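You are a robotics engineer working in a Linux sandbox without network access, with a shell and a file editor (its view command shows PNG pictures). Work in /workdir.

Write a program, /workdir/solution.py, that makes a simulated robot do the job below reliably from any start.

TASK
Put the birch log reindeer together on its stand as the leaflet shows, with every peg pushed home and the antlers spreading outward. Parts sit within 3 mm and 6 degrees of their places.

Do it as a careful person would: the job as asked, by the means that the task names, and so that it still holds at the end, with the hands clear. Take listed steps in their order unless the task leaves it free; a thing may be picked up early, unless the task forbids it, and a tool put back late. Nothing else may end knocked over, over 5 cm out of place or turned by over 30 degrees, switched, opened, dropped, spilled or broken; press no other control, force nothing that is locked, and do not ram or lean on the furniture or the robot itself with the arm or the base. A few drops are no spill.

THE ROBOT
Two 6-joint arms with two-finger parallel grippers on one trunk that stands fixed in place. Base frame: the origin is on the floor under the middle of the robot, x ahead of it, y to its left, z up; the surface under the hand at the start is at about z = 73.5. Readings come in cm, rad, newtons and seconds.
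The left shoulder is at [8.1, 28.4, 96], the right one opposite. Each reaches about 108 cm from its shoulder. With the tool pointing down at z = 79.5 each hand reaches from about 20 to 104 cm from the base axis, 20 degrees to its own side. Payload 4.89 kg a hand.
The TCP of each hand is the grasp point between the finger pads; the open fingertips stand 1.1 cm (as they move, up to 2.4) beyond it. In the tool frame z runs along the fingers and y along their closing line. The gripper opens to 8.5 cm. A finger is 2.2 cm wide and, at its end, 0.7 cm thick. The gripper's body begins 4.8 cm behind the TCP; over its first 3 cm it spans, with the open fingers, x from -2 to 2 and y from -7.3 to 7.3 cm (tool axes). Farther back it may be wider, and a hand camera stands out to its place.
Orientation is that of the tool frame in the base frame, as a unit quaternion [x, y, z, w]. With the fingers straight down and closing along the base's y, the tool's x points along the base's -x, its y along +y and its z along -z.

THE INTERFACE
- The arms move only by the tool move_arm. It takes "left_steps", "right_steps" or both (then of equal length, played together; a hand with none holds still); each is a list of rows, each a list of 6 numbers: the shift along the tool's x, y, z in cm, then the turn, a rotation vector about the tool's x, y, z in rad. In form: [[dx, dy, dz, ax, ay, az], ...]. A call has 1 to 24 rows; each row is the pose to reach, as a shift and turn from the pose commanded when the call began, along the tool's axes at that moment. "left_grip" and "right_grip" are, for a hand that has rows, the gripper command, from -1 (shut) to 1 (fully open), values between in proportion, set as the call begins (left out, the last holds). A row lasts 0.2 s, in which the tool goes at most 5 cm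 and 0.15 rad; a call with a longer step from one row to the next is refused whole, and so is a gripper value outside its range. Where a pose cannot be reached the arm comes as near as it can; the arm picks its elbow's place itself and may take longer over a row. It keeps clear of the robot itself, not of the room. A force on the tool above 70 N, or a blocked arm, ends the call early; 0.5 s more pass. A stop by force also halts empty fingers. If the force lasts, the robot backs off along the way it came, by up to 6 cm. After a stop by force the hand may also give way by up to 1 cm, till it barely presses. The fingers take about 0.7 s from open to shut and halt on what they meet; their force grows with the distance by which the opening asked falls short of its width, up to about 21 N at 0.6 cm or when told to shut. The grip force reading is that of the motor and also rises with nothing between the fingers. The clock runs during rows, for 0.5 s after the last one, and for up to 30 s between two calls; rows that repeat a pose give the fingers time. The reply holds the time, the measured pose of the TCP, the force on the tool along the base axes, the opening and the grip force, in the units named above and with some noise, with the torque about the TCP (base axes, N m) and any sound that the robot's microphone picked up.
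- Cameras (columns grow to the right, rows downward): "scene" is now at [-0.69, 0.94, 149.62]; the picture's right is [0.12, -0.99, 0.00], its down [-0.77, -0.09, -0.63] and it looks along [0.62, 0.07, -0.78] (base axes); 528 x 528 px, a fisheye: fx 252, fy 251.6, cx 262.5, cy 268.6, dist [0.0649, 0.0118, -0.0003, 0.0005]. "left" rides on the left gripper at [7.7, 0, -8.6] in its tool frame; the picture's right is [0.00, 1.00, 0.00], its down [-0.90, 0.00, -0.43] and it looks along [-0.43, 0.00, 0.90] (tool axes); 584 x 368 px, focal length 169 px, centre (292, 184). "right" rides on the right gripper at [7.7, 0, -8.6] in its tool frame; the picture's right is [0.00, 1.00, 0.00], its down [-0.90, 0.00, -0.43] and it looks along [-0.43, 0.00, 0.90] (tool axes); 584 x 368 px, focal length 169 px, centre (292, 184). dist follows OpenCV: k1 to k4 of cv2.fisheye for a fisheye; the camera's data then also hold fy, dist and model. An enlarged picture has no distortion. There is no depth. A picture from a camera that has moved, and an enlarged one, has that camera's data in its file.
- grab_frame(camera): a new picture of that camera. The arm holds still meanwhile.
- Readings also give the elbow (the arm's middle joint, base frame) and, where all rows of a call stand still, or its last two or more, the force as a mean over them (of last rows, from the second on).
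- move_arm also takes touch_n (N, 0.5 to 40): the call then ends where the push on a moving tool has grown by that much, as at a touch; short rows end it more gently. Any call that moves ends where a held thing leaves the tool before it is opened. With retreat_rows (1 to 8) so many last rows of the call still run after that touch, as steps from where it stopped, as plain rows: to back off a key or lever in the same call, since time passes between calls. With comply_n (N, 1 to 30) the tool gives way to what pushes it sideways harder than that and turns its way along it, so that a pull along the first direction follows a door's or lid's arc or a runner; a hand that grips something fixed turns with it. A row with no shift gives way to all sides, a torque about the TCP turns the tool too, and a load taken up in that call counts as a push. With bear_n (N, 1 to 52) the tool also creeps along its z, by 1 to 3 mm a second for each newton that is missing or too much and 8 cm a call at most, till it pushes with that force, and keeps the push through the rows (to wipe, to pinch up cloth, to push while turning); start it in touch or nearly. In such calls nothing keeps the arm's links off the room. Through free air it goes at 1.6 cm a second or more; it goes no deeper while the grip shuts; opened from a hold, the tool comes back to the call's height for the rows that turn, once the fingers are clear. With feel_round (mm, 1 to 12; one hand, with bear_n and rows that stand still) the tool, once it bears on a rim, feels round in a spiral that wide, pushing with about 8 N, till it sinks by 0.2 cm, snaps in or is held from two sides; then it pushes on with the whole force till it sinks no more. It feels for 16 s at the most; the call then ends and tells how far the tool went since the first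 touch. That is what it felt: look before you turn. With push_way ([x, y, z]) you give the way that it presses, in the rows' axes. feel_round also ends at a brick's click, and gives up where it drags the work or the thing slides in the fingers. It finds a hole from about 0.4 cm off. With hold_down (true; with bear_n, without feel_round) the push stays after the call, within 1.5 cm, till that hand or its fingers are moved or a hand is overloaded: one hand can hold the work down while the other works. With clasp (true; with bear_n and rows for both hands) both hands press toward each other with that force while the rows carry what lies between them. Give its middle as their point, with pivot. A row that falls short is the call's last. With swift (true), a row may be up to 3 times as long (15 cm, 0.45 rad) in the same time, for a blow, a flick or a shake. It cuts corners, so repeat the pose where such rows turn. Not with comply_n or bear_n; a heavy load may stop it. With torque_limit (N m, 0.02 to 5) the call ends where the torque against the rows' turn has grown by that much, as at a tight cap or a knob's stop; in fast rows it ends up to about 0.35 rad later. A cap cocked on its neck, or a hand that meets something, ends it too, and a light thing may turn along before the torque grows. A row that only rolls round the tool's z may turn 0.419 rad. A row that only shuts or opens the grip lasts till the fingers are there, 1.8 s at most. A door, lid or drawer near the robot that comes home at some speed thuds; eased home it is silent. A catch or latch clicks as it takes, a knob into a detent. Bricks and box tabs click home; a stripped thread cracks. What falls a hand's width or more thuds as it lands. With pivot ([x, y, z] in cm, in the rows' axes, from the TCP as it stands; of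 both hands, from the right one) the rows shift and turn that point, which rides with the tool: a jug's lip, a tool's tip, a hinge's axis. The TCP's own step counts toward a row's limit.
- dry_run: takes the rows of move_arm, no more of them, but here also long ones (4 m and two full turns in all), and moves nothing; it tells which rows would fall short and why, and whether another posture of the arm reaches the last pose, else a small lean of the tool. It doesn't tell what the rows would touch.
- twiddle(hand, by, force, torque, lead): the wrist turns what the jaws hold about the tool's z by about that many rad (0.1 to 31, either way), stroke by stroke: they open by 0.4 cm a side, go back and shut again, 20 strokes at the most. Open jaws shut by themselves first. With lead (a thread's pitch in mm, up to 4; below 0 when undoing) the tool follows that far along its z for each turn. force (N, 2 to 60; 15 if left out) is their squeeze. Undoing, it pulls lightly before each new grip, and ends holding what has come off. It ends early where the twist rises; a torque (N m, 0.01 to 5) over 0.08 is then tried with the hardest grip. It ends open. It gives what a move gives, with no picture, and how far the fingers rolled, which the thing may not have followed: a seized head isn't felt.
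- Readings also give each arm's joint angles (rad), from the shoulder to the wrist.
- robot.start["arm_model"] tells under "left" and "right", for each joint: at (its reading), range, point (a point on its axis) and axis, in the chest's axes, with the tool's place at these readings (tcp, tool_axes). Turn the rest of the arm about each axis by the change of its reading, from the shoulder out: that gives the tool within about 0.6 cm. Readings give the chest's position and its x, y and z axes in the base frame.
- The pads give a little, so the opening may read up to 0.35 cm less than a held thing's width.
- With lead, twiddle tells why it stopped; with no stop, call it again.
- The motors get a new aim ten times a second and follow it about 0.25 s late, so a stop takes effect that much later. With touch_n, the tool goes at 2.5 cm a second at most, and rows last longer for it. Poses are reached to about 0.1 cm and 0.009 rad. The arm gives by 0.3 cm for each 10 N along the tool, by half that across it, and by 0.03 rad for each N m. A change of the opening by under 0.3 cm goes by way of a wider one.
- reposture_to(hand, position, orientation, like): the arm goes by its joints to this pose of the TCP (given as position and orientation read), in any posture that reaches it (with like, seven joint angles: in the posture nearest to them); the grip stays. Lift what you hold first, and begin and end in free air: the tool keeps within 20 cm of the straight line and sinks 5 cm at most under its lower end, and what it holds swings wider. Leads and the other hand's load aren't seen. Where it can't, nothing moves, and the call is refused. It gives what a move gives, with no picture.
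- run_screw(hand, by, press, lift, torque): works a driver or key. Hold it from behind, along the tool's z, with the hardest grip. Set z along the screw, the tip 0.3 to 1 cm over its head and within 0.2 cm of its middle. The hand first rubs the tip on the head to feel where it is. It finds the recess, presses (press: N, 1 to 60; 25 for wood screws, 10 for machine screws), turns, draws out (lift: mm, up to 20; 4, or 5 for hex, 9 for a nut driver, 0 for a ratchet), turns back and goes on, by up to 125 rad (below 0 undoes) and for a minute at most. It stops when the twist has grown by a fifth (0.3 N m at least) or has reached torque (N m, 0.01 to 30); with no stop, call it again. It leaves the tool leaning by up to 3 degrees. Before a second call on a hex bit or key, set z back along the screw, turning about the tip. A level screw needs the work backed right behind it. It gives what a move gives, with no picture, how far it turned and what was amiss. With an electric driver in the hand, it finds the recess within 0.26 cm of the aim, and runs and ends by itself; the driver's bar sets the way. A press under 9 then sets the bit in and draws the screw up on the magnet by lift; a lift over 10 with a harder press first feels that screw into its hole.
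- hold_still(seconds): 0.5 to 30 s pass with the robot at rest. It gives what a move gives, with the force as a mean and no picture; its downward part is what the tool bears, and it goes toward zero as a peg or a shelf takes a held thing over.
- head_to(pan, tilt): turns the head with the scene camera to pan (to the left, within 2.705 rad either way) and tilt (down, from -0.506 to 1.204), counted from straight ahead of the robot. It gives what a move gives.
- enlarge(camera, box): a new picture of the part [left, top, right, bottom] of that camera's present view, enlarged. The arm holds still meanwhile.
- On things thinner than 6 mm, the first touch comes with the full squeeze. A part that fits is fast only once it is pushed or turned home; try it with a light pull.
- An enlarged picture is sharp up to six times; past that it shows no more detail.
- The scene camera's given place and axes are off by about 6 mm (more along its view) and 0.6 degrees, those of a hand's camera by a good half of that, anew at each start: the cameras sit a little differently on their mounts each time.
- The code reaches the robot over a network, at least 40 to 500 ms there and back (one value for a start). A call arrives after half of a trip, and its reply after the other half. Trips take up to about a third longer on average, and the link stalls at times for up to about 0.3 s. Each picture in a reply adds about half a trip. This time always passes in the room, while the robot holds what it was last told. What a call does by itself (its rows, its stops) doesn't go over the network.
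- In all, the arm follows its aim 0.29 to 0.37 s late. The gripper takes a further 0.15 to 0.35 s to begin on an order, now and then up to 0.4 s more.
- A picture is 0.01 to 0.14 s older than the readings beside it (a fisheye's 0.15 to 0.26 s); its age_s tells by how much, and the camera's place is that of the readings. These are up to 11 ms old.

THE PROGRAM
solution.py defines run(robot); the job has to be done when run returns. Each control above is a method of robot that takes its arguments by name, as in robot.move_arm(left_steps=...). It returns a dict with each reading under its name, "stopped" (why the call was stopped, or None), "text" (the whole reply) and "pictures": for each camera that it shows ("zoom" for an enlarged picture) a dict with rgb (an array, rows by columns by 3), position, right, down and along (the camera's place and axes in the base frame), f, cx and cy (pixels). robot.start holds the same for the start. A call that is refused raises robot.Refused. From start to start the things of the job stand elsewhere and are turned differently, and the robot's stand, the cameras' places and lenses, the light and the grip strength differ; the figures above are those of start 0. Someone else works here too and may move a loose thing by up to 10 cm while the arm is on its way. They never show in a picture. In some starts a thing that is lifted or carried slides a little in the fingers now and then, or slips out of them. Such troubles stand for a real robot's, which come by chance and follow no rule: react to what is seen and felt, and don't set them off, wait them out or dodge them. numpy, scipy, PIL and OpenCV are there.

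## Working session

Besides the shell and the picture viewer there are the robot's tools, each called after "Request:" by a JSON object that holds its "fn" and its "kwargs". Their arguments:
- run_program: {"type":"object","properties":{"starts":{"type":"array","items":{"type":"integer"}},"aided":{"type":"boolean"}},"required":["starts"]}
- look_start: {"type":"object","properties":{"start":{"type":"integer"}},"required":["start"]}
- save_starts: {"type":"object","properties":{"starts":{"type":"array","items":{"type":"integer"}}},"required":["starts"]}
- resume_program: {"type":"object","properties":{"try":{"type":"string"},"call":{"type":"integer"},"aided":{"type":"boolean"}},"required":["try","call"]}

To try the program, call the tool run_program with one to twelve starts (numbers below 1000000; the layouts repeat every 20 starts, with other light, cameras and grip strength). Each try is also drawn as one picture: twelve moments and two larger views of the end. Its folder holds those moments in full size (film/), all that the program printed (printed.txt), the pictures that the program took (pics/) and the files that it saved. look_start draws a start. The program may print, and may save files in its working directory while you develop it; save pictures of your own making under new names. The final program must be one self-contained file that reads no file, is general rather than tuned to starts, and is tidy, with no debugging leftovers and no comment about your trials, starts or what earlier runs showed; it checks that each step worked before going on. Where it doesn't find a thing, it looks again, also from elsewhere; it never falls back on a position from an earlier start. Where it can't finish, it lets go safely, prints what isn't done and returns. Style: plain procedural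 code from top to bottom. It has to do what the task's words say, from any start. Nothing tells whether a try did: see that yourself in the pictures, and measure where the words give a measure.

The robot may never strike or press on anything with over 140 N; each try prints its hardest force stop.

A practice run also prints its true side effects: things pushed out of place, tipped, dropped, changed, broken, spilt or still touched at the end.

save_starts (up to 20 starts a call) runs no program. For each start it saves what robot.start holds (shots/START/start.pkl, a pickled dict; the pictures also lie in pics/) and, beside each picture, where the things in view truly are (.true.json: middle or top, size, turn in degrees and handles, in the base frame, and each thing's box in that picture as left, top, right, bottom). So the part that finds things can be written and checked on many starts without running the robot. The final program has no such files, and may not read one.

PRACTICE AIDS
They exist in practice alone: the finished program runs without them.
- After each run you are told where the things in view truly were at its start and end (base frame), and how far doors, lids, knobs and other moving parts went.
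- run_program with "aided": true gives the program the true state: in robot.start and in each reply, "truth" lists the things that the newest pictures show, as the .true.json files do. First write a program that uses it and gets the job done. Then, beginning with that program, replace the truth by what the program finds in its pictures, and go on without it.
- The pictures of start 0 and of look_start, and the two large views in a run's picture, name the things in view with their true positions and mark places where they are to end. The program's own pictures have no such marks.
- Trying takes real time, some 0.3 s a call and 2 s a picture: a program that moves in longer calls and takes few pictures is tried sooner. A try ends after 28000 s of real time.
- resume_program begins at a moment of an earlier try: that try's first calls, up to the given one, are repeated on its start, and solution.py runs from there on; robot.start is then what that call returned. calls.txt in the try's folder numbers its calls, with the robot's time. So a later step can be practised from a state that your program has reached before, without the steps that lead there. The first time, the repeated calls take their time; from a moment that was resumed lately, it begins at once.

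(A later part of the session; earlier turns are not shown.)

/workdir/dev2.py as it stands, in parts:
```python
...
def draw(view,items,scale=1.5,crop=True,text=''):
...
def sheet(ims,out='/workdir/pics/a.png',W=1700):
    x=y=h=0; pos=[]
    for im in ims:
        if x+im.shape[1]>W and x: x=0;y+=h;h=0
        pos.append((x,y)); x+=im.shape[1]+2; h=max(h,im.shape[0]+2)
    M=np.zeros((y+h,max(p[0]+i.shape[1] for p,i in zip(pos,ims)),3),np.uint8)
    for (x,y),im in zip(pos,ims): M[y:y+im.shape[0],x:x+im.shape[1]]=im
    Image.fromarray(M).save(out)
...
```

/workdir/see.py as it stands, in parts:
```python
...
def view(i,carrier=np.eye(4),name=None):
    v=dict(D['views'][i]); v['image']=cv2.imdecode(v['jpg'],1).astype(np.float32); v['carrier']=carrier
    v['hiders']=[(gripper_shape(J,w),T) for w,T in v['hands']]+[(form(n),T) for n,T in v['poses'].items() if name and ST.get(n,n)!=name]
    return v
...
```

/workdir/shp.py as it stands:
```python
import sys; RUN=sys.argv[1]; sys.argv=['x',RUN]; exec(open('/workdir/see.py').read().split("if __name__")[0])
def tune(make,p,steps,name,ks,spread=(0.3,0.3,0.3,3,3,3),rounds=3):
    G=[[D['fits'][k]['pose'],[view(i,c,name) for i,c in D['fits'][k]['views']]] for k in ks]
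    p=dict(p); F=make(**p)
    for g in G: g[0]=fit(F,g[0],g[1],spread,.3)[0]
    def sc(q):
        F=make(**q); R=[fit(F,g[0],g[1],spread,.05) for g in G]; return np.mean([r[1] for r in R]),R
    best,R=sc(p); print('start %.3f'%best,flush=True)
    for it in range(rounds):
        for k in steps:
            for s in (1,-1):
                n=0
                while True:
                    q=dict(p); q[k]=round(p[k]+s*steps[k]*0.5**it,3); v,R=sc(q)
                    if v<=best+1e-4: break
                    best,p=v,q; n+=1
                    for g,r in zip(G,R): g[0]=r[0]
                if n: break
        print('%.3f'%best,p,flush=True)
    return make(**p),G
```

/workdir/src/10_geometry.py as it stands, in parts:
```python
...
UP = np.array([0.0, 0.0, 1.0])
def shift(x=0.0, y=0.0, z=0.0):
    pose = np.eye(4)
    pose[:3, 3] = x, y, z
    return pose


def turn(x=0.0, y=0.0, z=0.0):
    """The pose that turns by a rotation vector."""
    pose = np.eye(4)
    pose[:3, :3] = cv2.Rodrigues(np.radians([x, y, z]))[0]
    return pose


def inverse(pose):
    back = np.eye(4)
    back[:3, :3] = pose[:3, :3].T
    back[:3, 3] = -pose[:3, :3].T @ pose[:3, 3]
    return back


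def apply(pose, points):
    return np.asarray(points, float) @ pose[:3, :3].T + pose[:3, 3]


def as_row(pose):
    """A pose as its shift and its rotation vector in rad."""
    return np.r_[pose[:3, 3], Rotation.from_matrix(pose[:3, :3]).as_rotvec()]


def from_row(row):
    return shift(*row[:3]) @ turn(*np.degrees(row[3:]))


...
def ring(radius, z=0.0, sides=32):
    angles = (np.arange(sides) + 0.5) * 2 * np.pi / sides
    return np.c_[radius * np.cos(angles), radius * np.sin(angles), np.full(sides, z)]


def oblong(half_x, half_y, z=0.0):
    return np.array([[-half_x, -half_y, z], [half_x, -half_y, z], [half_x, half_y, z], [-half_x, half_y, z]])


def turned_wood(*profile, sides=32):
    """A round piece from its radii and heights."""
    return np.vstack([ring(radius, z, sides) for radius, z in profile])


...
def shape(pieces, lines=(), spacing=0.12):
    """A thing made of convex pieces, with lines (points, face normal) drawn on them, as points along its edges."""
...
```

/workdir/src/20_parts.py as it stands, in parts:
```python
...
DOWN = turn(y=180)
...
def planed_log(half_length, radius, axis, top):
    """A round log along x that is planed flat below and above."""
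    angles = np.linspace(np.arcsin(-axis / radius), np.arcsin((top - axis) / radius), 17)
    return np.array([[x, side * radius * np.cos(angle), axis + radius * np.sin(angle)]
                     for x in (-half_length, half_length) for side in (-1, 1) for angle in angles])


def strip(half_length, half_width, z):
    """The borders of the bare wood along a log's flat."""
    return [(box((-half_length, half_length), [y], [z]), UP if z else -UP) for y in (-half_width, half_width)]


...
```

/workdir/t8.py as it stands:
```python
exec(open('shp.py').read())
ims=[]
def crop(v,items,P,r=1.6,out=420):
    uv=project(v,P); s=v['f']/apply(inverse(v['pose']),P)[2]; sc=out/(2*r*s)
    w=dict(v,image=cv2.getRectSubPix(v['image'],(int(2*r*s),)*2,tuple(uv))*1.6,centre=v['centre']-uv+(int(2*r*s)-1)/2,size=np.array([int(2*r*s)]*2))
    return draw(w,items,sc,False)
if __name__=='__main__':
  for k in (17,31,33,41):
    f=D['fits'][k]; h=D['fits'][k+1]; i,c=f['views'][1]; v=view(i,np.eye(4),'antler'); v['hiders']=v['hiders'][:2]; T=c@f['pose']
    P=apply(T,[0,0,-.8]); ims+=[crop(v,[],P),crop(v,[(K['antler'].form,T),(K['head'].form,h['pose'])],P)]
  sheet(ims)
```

View /workdir/pics/a.png

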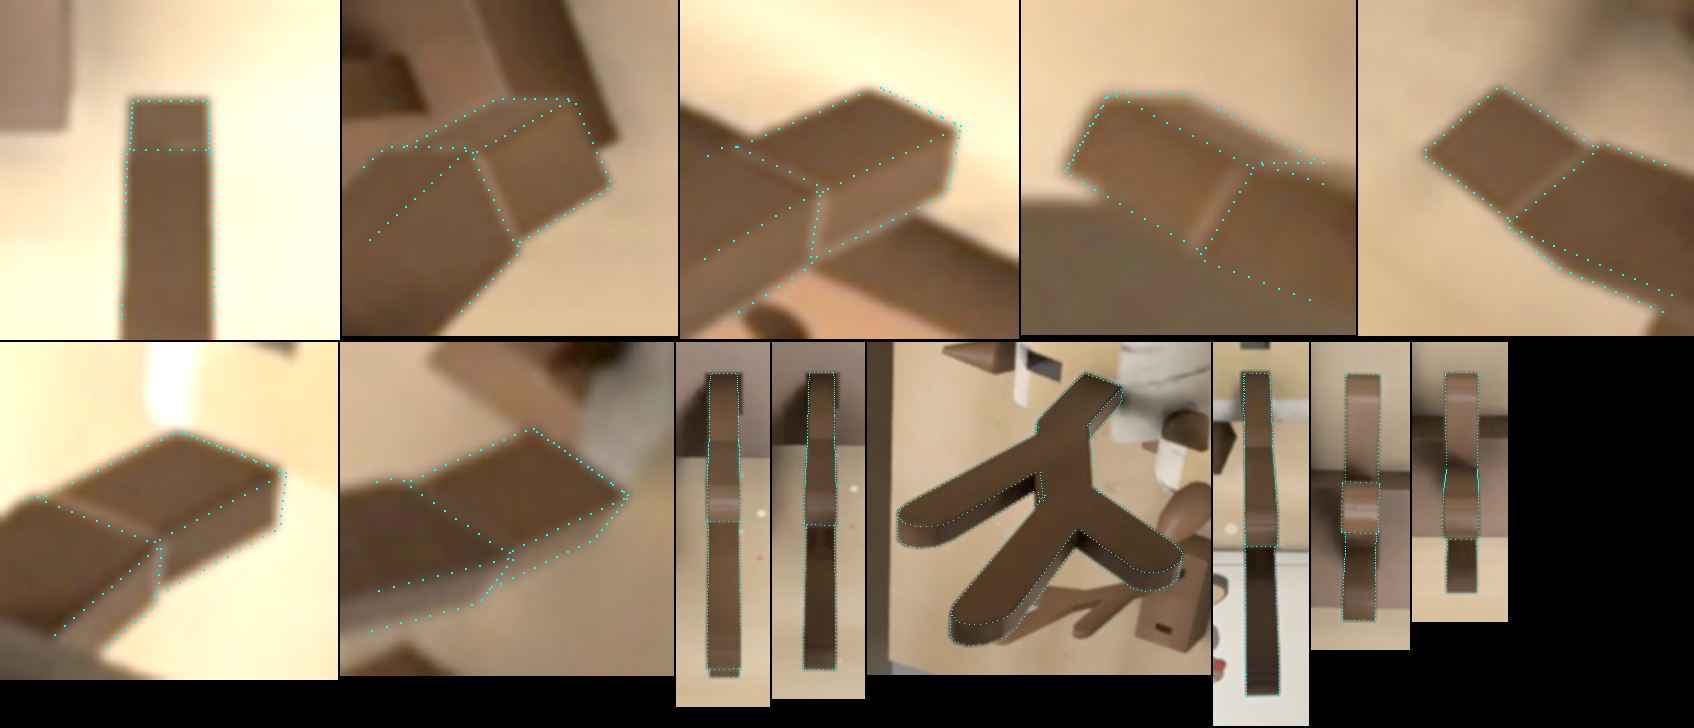

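```bash
cd /workdir && cat > t10.py <<'EOF'
exec(open('t8.py').read().split("if __name__")[0])
def make(L,R,ax,top,hx,hy,wx,wy,nz,nr,sw,ex,ey,ez,ea,er,e1,el,et):
    ear = turned_wood((0.18, 0), (er, e1), (et, el), sides=16)
    ears = [apply(shift(ex, side * ey, ez) @ turn(x=-100*ea * side), ear) for side in (-1, 1)]
    holes = [(oblong(wx,wy,top) + [hx, side * hy, 0], UP) for side in (-1, 1)]
    holes += [(apply(shift(-L, 0, nz) @ turn(y=90), ring(nr)), np.array([-1.0, 0.0, 0.0]))]
    return shape([planed_log(L,R,ax,top)] + ears, holes + strip(L, sw, top))
p=dict(L=3.1,R=2.,ax=1.65,top=3.3,hx=1.53,hy=.63,wx=.33,wy=.38,nz=1.41,nr=.32,sw=.91,ex=2.5,ey=1.65,ez=2.4,ea=.6,er=.48,e1=.5,el=1.44,et=.1)
f=D['fits'][0]; f['views']=[v for i,v in enumerate(f['views']) if i not in (3,8,11)]
F,G=tune(make,p,{k:.04 for k in p if k not in('top','L','ax')}|dict(L=.02,R=.02),'head',[0],rounds=3)
g=G[0]; print(as_row(g[0]))
sheet([draw(v,[(F,g[0])],1.1) for v in g[1]])
def make(R,cz,pr,pl,pc,pz):
    ball = turned_wood(*[(R * np.cos(a), cz + R * np.sin(a)) for a in np.linspace(-1.5, 1.5, 13)], sides=24)
    return shape([ball, turned_wood((pr, 0.3), (pr, -pl+pz), (pr-pc, -pl), sides=24)], [(ring(pr+.01,cz-np.sqrt(R*R-pr*pr)),-UP)],spacing=0.08)
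p=dict(R=.87,cz=.87,pr=.28,pl=1.52,pc=.13,pz=.14)
F,G=tune(make,p,dict(R=.02,pr=.02,pl=.04,pc=.03,pz=.03),'nose',[12,9])
print(as_row(G[0][1][0]['carrier']@G[0][0]),as_row(G[1][0]))
v=view(17); print('antler in tool',as_row(inverse(v['tool'])@from_row([36.551,-7.945,87.684,-0.004,0.043,0.])@DOWN))
EOF
time python t10.py 016_start5
```

```text
start 0.683
0.719 {'L': 3.1, 'R': 2.0, 'ax': 1.65, 'top': 3.3, 'hx': 1.61, 'hy': 0.63, 'wx': 0.33, 'wy': 0.38, 'nz': 1.45, 'nr': 0.32, 'sw': 0.91, 'ex': 2.5, 'ey': 1.65, 'ez': 2.4, 'ea': 0.6, 'er': 0.48, 'e1': 0.54, 'el': 1.44, 'et': 0.1}
0.723 {'L': 3.1, 'R': 2.0, 'ax': 1.65, 'top': 3.3, 'hx': 1.61, 'hy': 0.63, 'wx': 0.31, 'wy': 0.36, 'nz': 1.47, 'nr': 0.32, 'sw': 0.91, 'ex': 2.5, 'ey': 1.65, 'ez': 2.38, 'ea': 0.6, 'er': 0.48, 'e1': 0.54, 'el': 1.42, 'et': 0.1}
0.727 {'L': 3.1, 'R': 2.0, 'ax': 1.65, 'top': 3.3, 'hx': 1.61, 'hy': 0.62, 'wx': 0.31, 'wy': 0.37, 'nz': 1.46, 'nr': 0.32, 'sw': 0.91, 'ex': 2.5, 'ey': 1.65, 'ez': 2.39, 'ea': 0.6, 'er': 0.49, 'e1': 0.54, 'el': 1.42, 'et': 0.1}
[47.471  9.777 88.975 -0.004 -0.002 -1.568]
start 0.821
0.860 {'R': 0.87, 'cz': 0.87, 'pr': 0.3, 'pl': 1.48, 'pc': 0.1, 'pz': 0.14}
0.866 {'R': 0.86, 'cz': 0.87, 'pr': 0.3, 'pl': 1.46, 'pc': 0.115, 'pz': 0.155}
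0.867 {'R': 0.86, 'cz': 0.87, 'pr': 0.305, 'pl': 1.46, 'pc': 0.115, 'pz': 0.155}
[37.946 20.689 90.535 -1.236 -1.244 -1.18 ] [40.583 36.11  76.76  -1.158 -1.278 -1.251]
antler in tool [ 1.073 -0.003  4.232  0.    -0.028 -0.003]
real	2m52.882s
user	2m36.443s
sys	0m0.543s
```

View /workdir/pics/a.png

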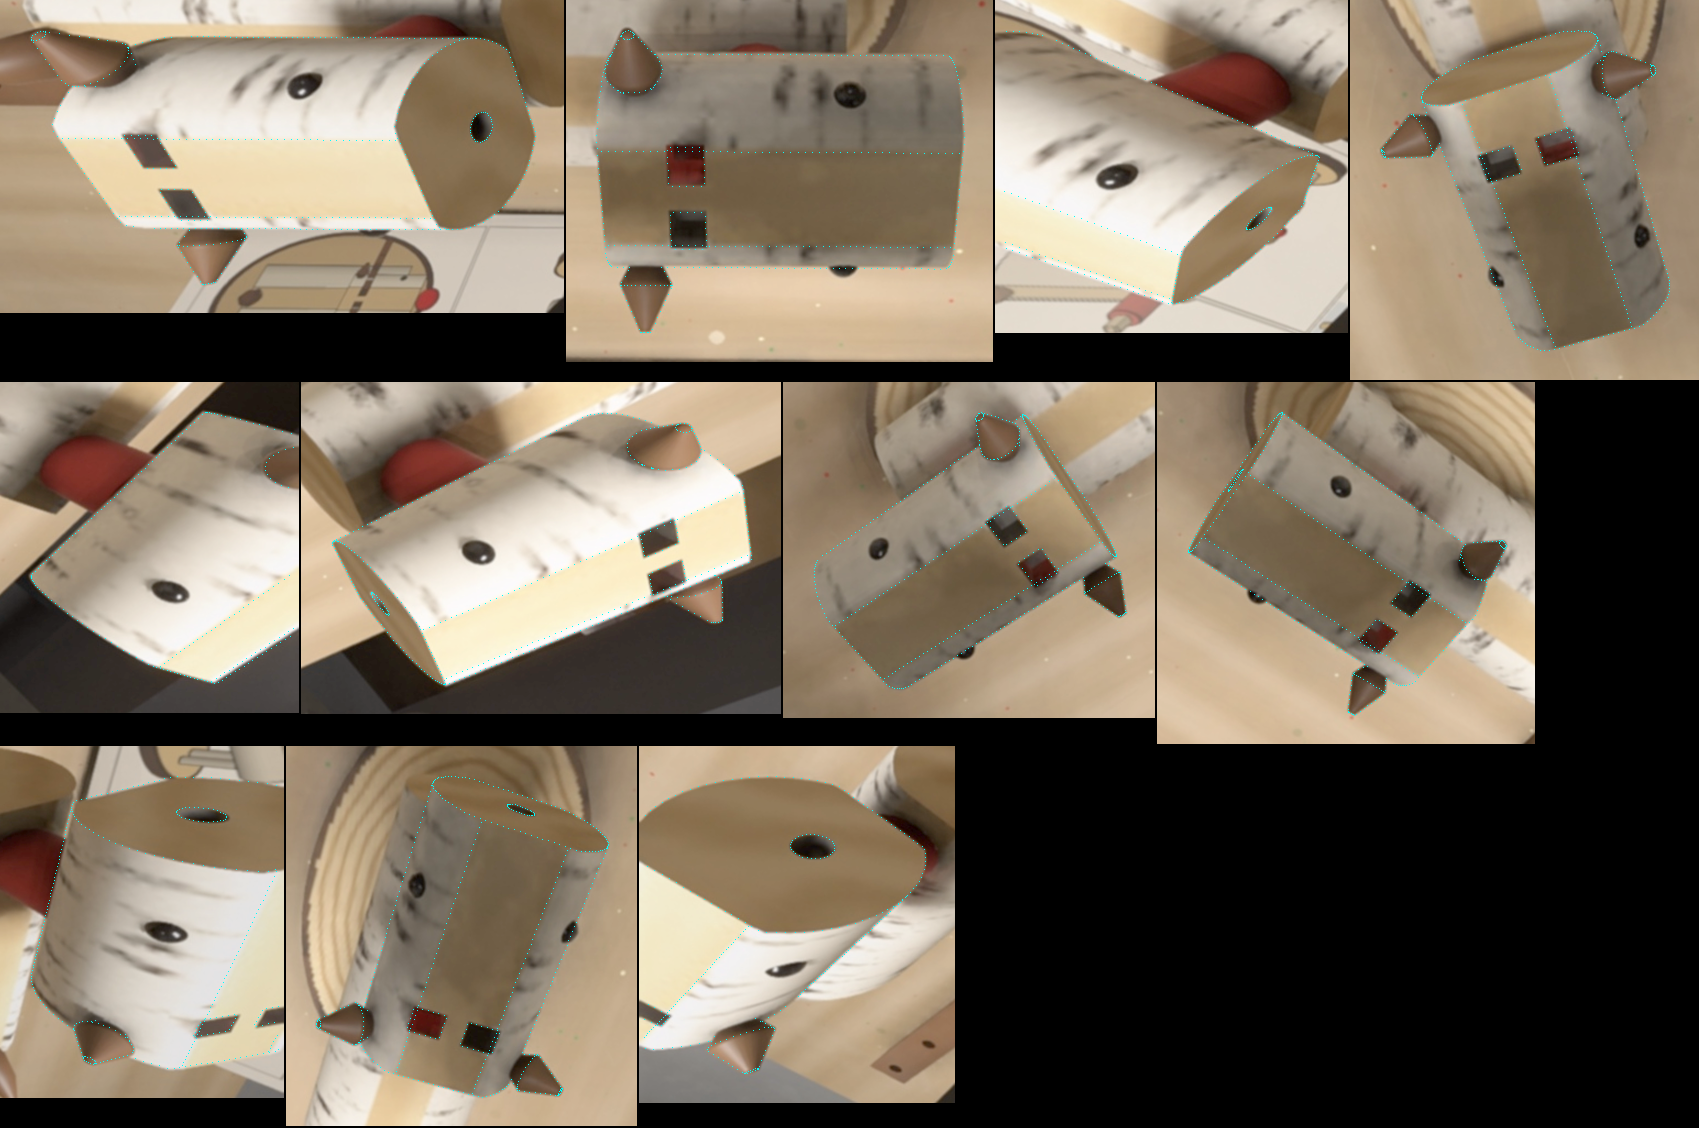

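```bash
cd /workdir && ls && wc -l src/* && cat build.sh res.sh lg ed.py && cat src/10_geometry.py src/20_parts.py
```

```text
__pycache__
base.py
build.sh
cal0.py
cal1.py
cal2.py
cal_start0.pkl
debug_tail.py
dev.py
dev2.py
ed.py
exp.py
geo.py
geo1.py
geo2.py
geo3.py
geo4.py
geo5.py
lay.py
lg
mont.py
ms.py
pics
res.sh
runs
see.py
shots
shp.py
solution.py
src
src_old
start0
t1.py
t10.py
t2.py
t3.py
t4.py
t5.py
t6.py
t7.py
t8.py
t9.py
  213 src/10_geometry.py
  161 src/20_parts.py
  172 src/30_vision.py
  256 src/40_arms.py
  279 src/50_looking.py
  283 src/60_handling.py
   54 src/70_run.py
 1418 total
#!/bin/bash
cd /workdir
if [ "$1" = final ]; then cat src/*.py > solution.py; else cat src/*.py debug_tail.py $1 > solution.py; fi
python -m py_compile solution.py && wc -l solution.py
#!/bin/bash
cd /workdir
python -c "
import base64;print('_CALL=$2\n_STATE=',base64.b64encode(open('runs/$1/state_$2.pkl','rb').read()))" > /tmp/state.py
./build.sh /tmp/state.py
#!/bin/bash
# lg RUN [from-pattern] [all]
f=/workdir/runs/$1/log.txt
if [ -n "$3" ]; then g=' pic '; else g=' pic \| move \| park '; fi
sed -n "/${2:-.}/,\$p" $f | grep -v "$g" | sed 's/  */ /g; s/\[ /[/g; s/ \]/]/g' | cut -c1-200
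def sub(f,*pairs):
    f='/workdir/src/'+[x for x in __import__('os').listdir('/workdir/src') if x.startswith(str(f))][0]
    s=open(f).read()
    for a,b in zip(pairs[::2],pairs[1::2]):
        assert s.count(a)==1,(f,s.count(a),a)
        s=s.replace(a,b)
    open(f,'w').write(s)
"""Puts the birch log reindeer together on its stand: legs, body, neck, head, antlers, nose.

The head camera finds the things on the board. The hand cameras are calibrated on the stand's holes and then
place each part by fitting its outline to their pictures. One hand carries a part while the other watches from
the side, so that peg and hole are lined up by sight before the peg is pushed home.

Lengths are in cm, angles in degrees unless said otherwise, and poses are 4 x 4 matrices.
"""
from itertools import product
from types import SimpleNamespace

import cv2
import numpy as np
from scipy.ndimage import maximum_filter
from scipy.optimize import least_squares
from scipy.spatial import ConvexHull
from scipy.spatial.transform import Rotation

# ---------------------------------------------------------------- poses

UP = np.array([0.0, 0.0, 1.0])


def shift(x=0.0, y=0.0, z=0.0):
    pose = np.eye(4)
    pose[:3, 3] = x, y, z
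    return pose


def turn(x=0.0, y=0.0, z=0.0):
    """The pose that turns by a rotation vector."""
    pose = np.eye(4)
    pose[:3, :3] = cv2.Rodrigues(np.radians([x, y, z]))[0]
    return pose


def inverse(pose):
    back = np.eye(4)
    back[:3, :3] = pose[:3, :3].T
    back[:3, 3] = -pose[:3, :3].T @ pose[:3, 3]
    return back


def apply(pose, points):
    return np.asarray(points, float) @ pose[:3, :3].T + pose[:3, 3]


def as_row(pose):
    """A pose as its shift and its rotation vector in rad."""
    return np.r_[pose[:3, 3], Rotation.from_matrix(pose[:3, :3]).as_rotvec()]


def from_row(row):
    return shift(*row[:3]) @ turn(*np.degrees(row[3:]))


def placed_at(pose, point):
    moved = pose.copy()
    moved[:3, 3] = point
    return moved


def nudged(pose, change):
    """A pose shifted and turned about its own origin by a row, along the axes of the frame it is given in."""
    return placed_at(from_row(change) @ pose, pose[:3, 3] + change[:3])


def change_between(start, end):
    """The row by which one pose has to be nudged to become another."""
    return np.r_[end[:3, 3] - start[:3, 3], as_row(end @ inverse(start))[3:]]


def apart(a, b):
    """How far two poses differ: (cm, degrees)."""
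    cosine = (np.trace(a[:3, :3].T @ b[:3, :3]) - 1) / 2
    return np.linalg.norm(a[:3, 3] - b[:3, 3]), np.degrees(np.arccos(np.clip(cosine, -1, 1)))


def unit(vectors):
    return vectors / np.maximum(np.linalg.norm(vectors, axis=-1, keepdims=True), 1e-9)


def angle_between(a, b):
    return np.degrees(np.arccos(np.clip(unit(a) @ unit(b), -1, 1)))


def righting(way, to):
    """The least turn that brings one direction to another."""
    axis = np.cross(way, to)
    return turn(*angle_between(way, to) * (unit(axis) if np.linalg.norm(axis) > 1e-6 else np.array([1.0, 0.0, 0.0])))


# ---------------------------------------------------------------- shapes: convex solids and drawn lines


def box(x, y, z):
    return np.array(list(product(x, y, z)), float)


def ring(radius, z=0.0, sides=32):
    angles = (np.arange(sides) + 0.5) * 2 * np.pi / sides
    return np.c_[radius * np.cos(angles), radius * np.sin(angles), np.full(sides, z)]


def oblong(half_x, half_y, z=0.0):
    return np.array([[-half_x, -half_y, z], [half_x, -half_y, z], [half_x, half_y, z], [-half_x, half_y, z]])


def turned_wood(*profile, sides=32):
    """A round piece from its radii and heights."""
    return np.vstack([ring(radius, z, sides) for radius, z in profile])


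def solid(points):
    """A convex solid as its face planes and a ball around it."""
    middle = (points.min(axis=0) + points.max(axis=0)) / 2
    return {"planes": np.unique(np.round(ConvexHull(points).equations, 4), axis=0), "middle": middle,
            "radius": np.linalg.norm(points - middle, axis=1).max()}


def height_over(piece, points):
    """How far points lie outside a solid at least; below 0 inside it."""
    return (points @ piece["planes"][:, :3].T + piece["planes"][:, 3]).max(axis=1)


def hull_edges(points):
    """The edges of a convex piece: their ends and the normals of the two faces that meet there."""
    hull = ConvexHull(points)
    normals = hull.equations[:, :3]
    return [(*points[np.delete(hull.simplices[i], k)], normals[i], normals[j])
            for i, neighbours in enumerate(hull.neighbors) for k, j in enumerate(neighbours)
            if j > i and normals[i] @ normals[j] < 0.99999]


def edge_samples(edges, spacing):
    """Rows of place, direction, the two face normals and length, spread along edges."""
    samples = []
    for a, b, first, second in edges:
        length = np.linalg.norm(b - a)
        count = max(1, round(length / spacing))
        places = a + np.outer((np.arange(count) + 0.5) / count, b - a)
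        samples.append(np.c_[places, np.tile(np.r_[(b - a) / length, first, second, length / count], (count, 1))])
    return np.vstack(samples)


def shape(pieces, lines=(), spacing=0.12):
    """A thing made of convex pieces, with lines (points, face normal) drawn on them, as points along its edges."""
    solids = [solid(points) for points in pieces]
    drawn = [(a, b, normal, normal) for points, normal in lines
             for a, b in (zip(points, np.roll(points, -1, axis=0)) if len(points) > 2 else [points])]
    samples = edge_samples([edge for points in pieces for edge in hull_edges(points)] + drawn, spacing)
    points, first, second = samples[:, 0:3], samples[:, 6:9], samples[:, 9:12]
    probes = points[np.unique(np.round(points / (3 * spacing)), axis=0, return_index=True)[1]]
    bend = (first * second).sum(axis=1)

    def filled(offset):
        return np.any([height_over(piece, points + offset) < 0 for piece in solids], axis=0)

    flush = np.any([filled(0.04 * unit(beyond - bend[:, None] * face) - 0.015 * face)
                    for face, beyond in ((first, second), (second, first))], axis=0)
    keep = ~(flush & (np.abs(bend) < 0.9) & ~filled(0.03 * first) & ~filled(0.03 * second))
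    corners = np.vstack(pieces)
    return {"points": points[keep], "along": samples[keep, 3:6], "first": first[keep], "second": second[keep],
            "sharp": ((bend < 0.75) | (bend > 0.999999))[keep], "length": samples[keep, 12], "solids": solids,
            "probes": np.vstack([probes, corners]), "corners": corners, **solid(corners)}


def hidden(points, eye, form):
    """Which points lie behind a shape, as seen from the eye; all in the shape's frame."""
    behind = np.zeros(len(points), bool)
    rays = eye - points
    ways = unit(rays)
    for piece in form["solids"]:
        near = np.flatnonzero(np.linalg.norm(np.cross(ways, piece["middle"] - eye), axis=1) < piece["radius"])
        if len(near):
            height = points[near] @ piece["planes"][:, :3].T + piece["planes"][:, 3] + 0.015
            slope = rays[near] @ piece["planes"][:, :3].T
            slope[np.abs(slope) < 1e-9] = 1e-9
            enters = np.where(slope < 0, -height / slope, 0.0).max(axis=1).clip(min=0.0)
            leaves = np.where(slope > 0, -height / slope, 1.0).min(axis=1).clip(max=1.0)
            behind[near] |= leaves > enters
    return behind


def covered(points, eye, bodies):
    """Which points lie behind one of the bodies (shape, pose), as seen from the eye."""
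    behind = np.zeros(len(points), bool)
    ways = unit(points - eye)
    for form, pose in bodies:
        near = np.linalg.norm(np.cross(ways, apply(pose, form["middle"]) - eye), axis=1) < form["radius"]
        if near.any():
            back = inverse(pose)
            behind[near] |= hidden(apply(back, points[near]), apply(back, eye), form)
    return behind


def room_for_points(points, form, most):
    """The gap between points and a shape, in the shape's frame; no more than most is told."""
    for piece in form["solids"]:
        near = points[np.linalg.norm(points - piece["middle"], axis=1) < piece["radius"] + max(most, 0)]
        if len(near):
            most = min(most, height_over(piece, near).min())
    return most


def room_between(movers, bodies, most=2.0):
    """The least gap between two lists of bodies (shape, pose); no more than most is told."""
    for (form, pose), (other, its_pose) in product(movers, bodies):
        relative = inverse(its_pose) @ pose
        if height_over(other, apply(relative, [form["middle"]]))[0] < form["radius"] + most:
            most = room_for_points(apply(relative, form["probes"]), other, most)
            most = room_for_points(apply(inverse(relative), other["probes"]), form, most)
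    return most


# ---------------------------------------------------------------- the kit
# The board's frame lies on its top under the stand, with x toward the reindeer's tail. A part's frame lies on
# the face that meets its host, and every part goes in along its own -z.

DOWN = turn(y=180)
TABLE_HEIGHT, BOARD_THICKNESS, STAND_HEIGHT = 73.5, 0.9, 2.0
BOARD_EDGES = np.array([[-44, 44], [-22, 35.5]])
LEG_HOLES = np.array([[-4, 1.15, 0], [4, 1.15, 0], [-4, -1.15, 0], [4, -1.15, 0]], float)


def square_peg(half_x, half_y, foot, tip, chamfer=0.13):
    shoulder = tip - chamfer * np.sign(tip - foot)
    return np.vstack([oblong(half_x, half_y, foot), oblong(half_x, half_y, shoulder),
                      oblong(half_x - chamfer, half_y - chamfer, tip)])


def planed_log(half_length, radius, axis, top):
    """A round log along x that is planed flat below and above."""
    angles = np.linspace(np.arcsin(-axis / radius), np.arcsin((top - axis) / radius), 17)
    return np.array([[x, side * radius * np.cos(angle), axis + radius * np.sin(angle)]
                     for x in (-half_length, half_length) for side in (-1, 1) for angle in angles])


def strip(half_length, half_width, z):
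    """The borders of the bare wood along a log's flat."""
    return [(box((-half_length, half_length), [y], [z]), UP if z else -UP) for y in (-half_width, half_width)]


def over_board(points):
    """Which points, in the board's frame, lie over it."""
    return np.all((points[..., :2] > BOARD_EDGES[:, 0]) & (points[..., :2] < BOARD_EDGES[:, 1]), axis=-1)


def board_shape():
    slab = box(*BOARD_EDGES, (-BOARD_THICKNESS, 0))
    leg_rack, antler_rack = box((16.1, 33.9), (5.6, 8.4), (0, 1.6)), box((24, 32), (-8.4, -5.6), (0, 1.4))
    neck_holder, nose_block = box((14.45, 17.7), (-9.6, -6.4), (0, 1.5)), box((-31, -28.6), (-8.2, -5.8), (0, 3.4))
    return shape([slab, leg_rack, antler_rack, neck_holder, nose_block], spacing=0.3)


def leaflet_shape():
    """The leaning card with its prop, from the middle of its lower front edge."""
    return shape([np.vstack([box((-21, 21), (0, 19.3), [0]), box((-21, 21), (14, 15), [26.5])])], spacing=0.3)


def stand_shape():
    disc = turned_wood((1, -STAND_HEIGHT), (1, 0), sides=48) * [8.92, 5.59, 1]
    bark = ring(1, sides=48) * [8.5, 5.32, 1]
    return shape([disc], [(bark, UP)] + [(ring(0.41) + hole, UP) for hole in LEG_HOLES])


def leg_shape():
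    twig = turned_wood((0.7, 0), (0.77, 0.03), (0.8, 0.1), (0.8, 5.9), (0.77, 5.97), (0.7, 6), sides=24)
    pegs = turned_wood((0.23, -1.1), (0.395, -0.92), (0.395, 6.92), (0.23, 7.1), sides=24)
    return shape([twig, pegs], [(ring(0.41, 0), -UP), (ring(0.41, 6), UP)])


def body_shape():
    tail = apply(shift(5.82, 0, 4.54) @ turn(y=33), turned_wood((0.4, -0.4), (0.67, 0), (0.66, 0.66), (0.05, 2.05), sides=16))
    holes = [(oblong(0.47, 0.47, 4.4) + [-4.3, 0, 0], UP)] + [(ring(0.43) + hole, -UP) for hole in LEG_HOLES]
    return shape([planed_log(6.25, 2.7, 1.9, 4.4), tail], holes + strip(6.25, 0.82, 4.4))


def neck_shape():
    barrel = turned_wood((0.92, 0), (1.075, 0.07), (1.14, 0.22), (1.14, 2.18), (1.075, 2.33), (0.92, 2.4))
    return shape([barrel, square_peg(0.455, 0.455, 0, -1.0), square_peg(0.455, 0.455, 2.4, 3.4)], spacing=0.08)


def head_shape():
    ear = turned_wood((0.18, 0), (0.48, 0.5), (0.1, 1.44), sides=16)
    ears = [apply(shift(2.5, side * 1.65, 2.4) @ turn(x=-60 * side), ear) for side in (-1, 1)]
    holes = [(oblong(0.37, 0.38, 3.3) + [1.53, side * 0.63, 0], UP) for side in (-1, 1)]
    holes += [(oblong(0.48, 0.48) + [0.5, 0, 0], -UP),
              (apply(shift(-3.1, 0, 1.41) @ turn(y=90), ring(0.32)), np.array([-1.0, 0.0, 0.0]))]
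    return shape([planed_log(3.1, 2.0, 1.65, 3.3)] + ears, holes + strip(3.1, 0.91, 3.3) + strip(3.1, 0.91, 0))


def antler_shape():
    """Flat in y, spreading toward x."""

    def tine(*ends):
        return np.array([[x + a, y, z + b] for x, z in ends for a, b, _ in ring(0.39, sides=12) for y in (-0.3, 0.3)])

    fork, crown = (0.375, 1.75), (1.875, 3.5)
    stem = np.vstack([oblong(0.4, 0.3), tine(fork)])
    return shape([square_peg(0.35, 0.3, 0, -0.98), stem, tine(fork, crown), tine((0.68, 2.3), (0.465, 4.65)),
                  tine(crown, (2.575, 6.15)), tine(crown, (3.98, 4.25))], spacing=0.08)


def nose_shape():
    ball = turned_wood(*[(0.87 * np.cos(a), 0.87 + 0.87 * np.sin(a)) for a in np.linspace(-1.5, 1.5, 13)], sides=24)
    return shape([ball, turned_wood((0.28, 0.3), (0.28, -1.42), (0.2, -1.52), sides=24)], spacing=0.08)


def spins(count):
    return [turn(z=360 * step / count) for step in range(count)]


def with_flips(turns, length):
    return turns + [shift(z=length) @ DOWN @ each for each in turns]


def resting_poses(form, middle, alike):
    """The poses over a floor in which a shape with this centre of mass stays put, the upright one first."""
    planes = form["planes"]
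    heights = -(planes[:, :3] @ middle + planes[:, 3])
    rests, downs = [], []
    for i in np.argsort(planes[:, 2]):
        down = planes[i, :3]
        stable = heights[i] < heights.min() + 1.1 and height_over(form, np.array([middle + heights[i] * down]))[0] < 0.003
        if stable and all(angle_between(down, each[:3, :3] @ known) > 14 for known in downs for each in alike):
            downs.append(down)
            rests.append(shift(z=heights[i]) @ righting(down, -UP) @ shift(*-middle))
    return rests


def kind(form, tint, middle, alike, peg=0.0, grips=()):
    """A sort of thing.

    alike are the turns that leave it looking the same, and peg is how deep it goes into its host. A grip is a
    tool pose on the part, the part's width there, how far the fingertips reach past it, and a rank.
    """
    middle = np.array(middle, float)
    return SimpleNamespace(form=form, tint=tint, middle=middle, alike=alike, peg=peg, grips=list(grips),
                           rests=resting_poses(form, middle, alike))


def kit():
    """The sorts of things on the board."""
    leg_grips = [(spin @ shift(z=z) @ DOWN, 1.6, 1.3, 0.0) for spin in spins(24)[:12] for z in (4.9, 1.1)]
    body_grips = [(shift(x, 0, 1.9) @ DOWN, 5.4, 1.1, abs(x)) for x in (0, -1.5, 1.5)]
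    neck_grips = [(spin @ shift(z=z) @ DOWN, 2.3, 0.85, abs(z - 1.2)) for spin in spins(24)[:12] for z in (1.2, 0.8, 1.6)]
    head_grips = [(shift(0.2, 0, 1.65) @ DOWN, 4.0, 1.1, 0.0), (shift(z=1.65) @ turn(z=90) @ DOWN, 6.2, 1.1, 1.0)]
    antler_grips = [(shift(1.1, 0, 3.1) @ DOWN, 0.6, 1.3, 0.0), (shift(0.2, 0, 0.9) @ turn(z=90) @ DOWN, 0.8, 0.5, 2.0)]
    nose_grips = [(spin @ shift(z=1.3) @ DOWN, 1.74, 0.9, 0.0) for spin in spins(24)[:12]]
    return {
        "board": kind(board_shape(), "dark", (0, 0, 0), spins(1)),
        "leaflet": kind(leaflet_shape(), "bark", (0, 9, 8), spins(1)),
        "stand": kind(stand_shape(), "dark", (0, 0, -1), spins(2)),
        "leg": kind(leg_shape(), "bark", (0, 0, 3), with_flips(spins(24), 6), 1.1, leg_grips),
        "body": kind(body_shape(), "bark", (0, 0, 2.1), spins(1), 1.1, body_grips),
        "neck": kind(neck_shape(), "red", (0, 0, 1.2), with_flips(spins(4), 2.4), 1.12, neck_grips),
        "head": kind(head_shape(), "bark", (0, 0, 1.65), spins(1), 1.12, head_grips),
        "antler": kind(antler_shape(), "dark", (1.3, 0, 2.9), spins(1), 0.98, antler_grips),
        "nose": kind(nose_shape(), "red", (0, 0, 0.6), spins(24), 1.52, nose_grips),
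    }


def leaflet_steps():
    """The parts in the leaflet's order: (name, sort, host, seat on the host, seat in the board's holders)."""
    steps = [(f"leg {i + 1}", "leg", "stand", shift(*hole), shift(17.5 + 5 * i, 7, 1.6)) for i, hole in enumerate(LEG_HOLES)]
    return steps + [
        ("body", "body", "stand", shift(z=6.0), None),
        ("neck", "neck", "body", shift(-4.3, 0, 4.28), None),
        ("head", "head", "neck", shift(-0.5, 0, 2.28), None),
        ("first antler", "antler", "head", shift(1.53, 0.63, 3.3) @ turn(z=90), shift(30.5, -7, 1.2) @ turn(z=90)),
        ("second antler", "antler", "head", shift(1.53, -0.63, 3.3) @ turn(z=-90), shift(25.5, -7, 1.2) @ turn(z=-90)),
        ("nose", "nose", "head", shift(-3.1, 0, 1.41) @ turn(y=-90), shift(-31.08, -7, 2.38) @ turn(y=-90)),
    ]
```

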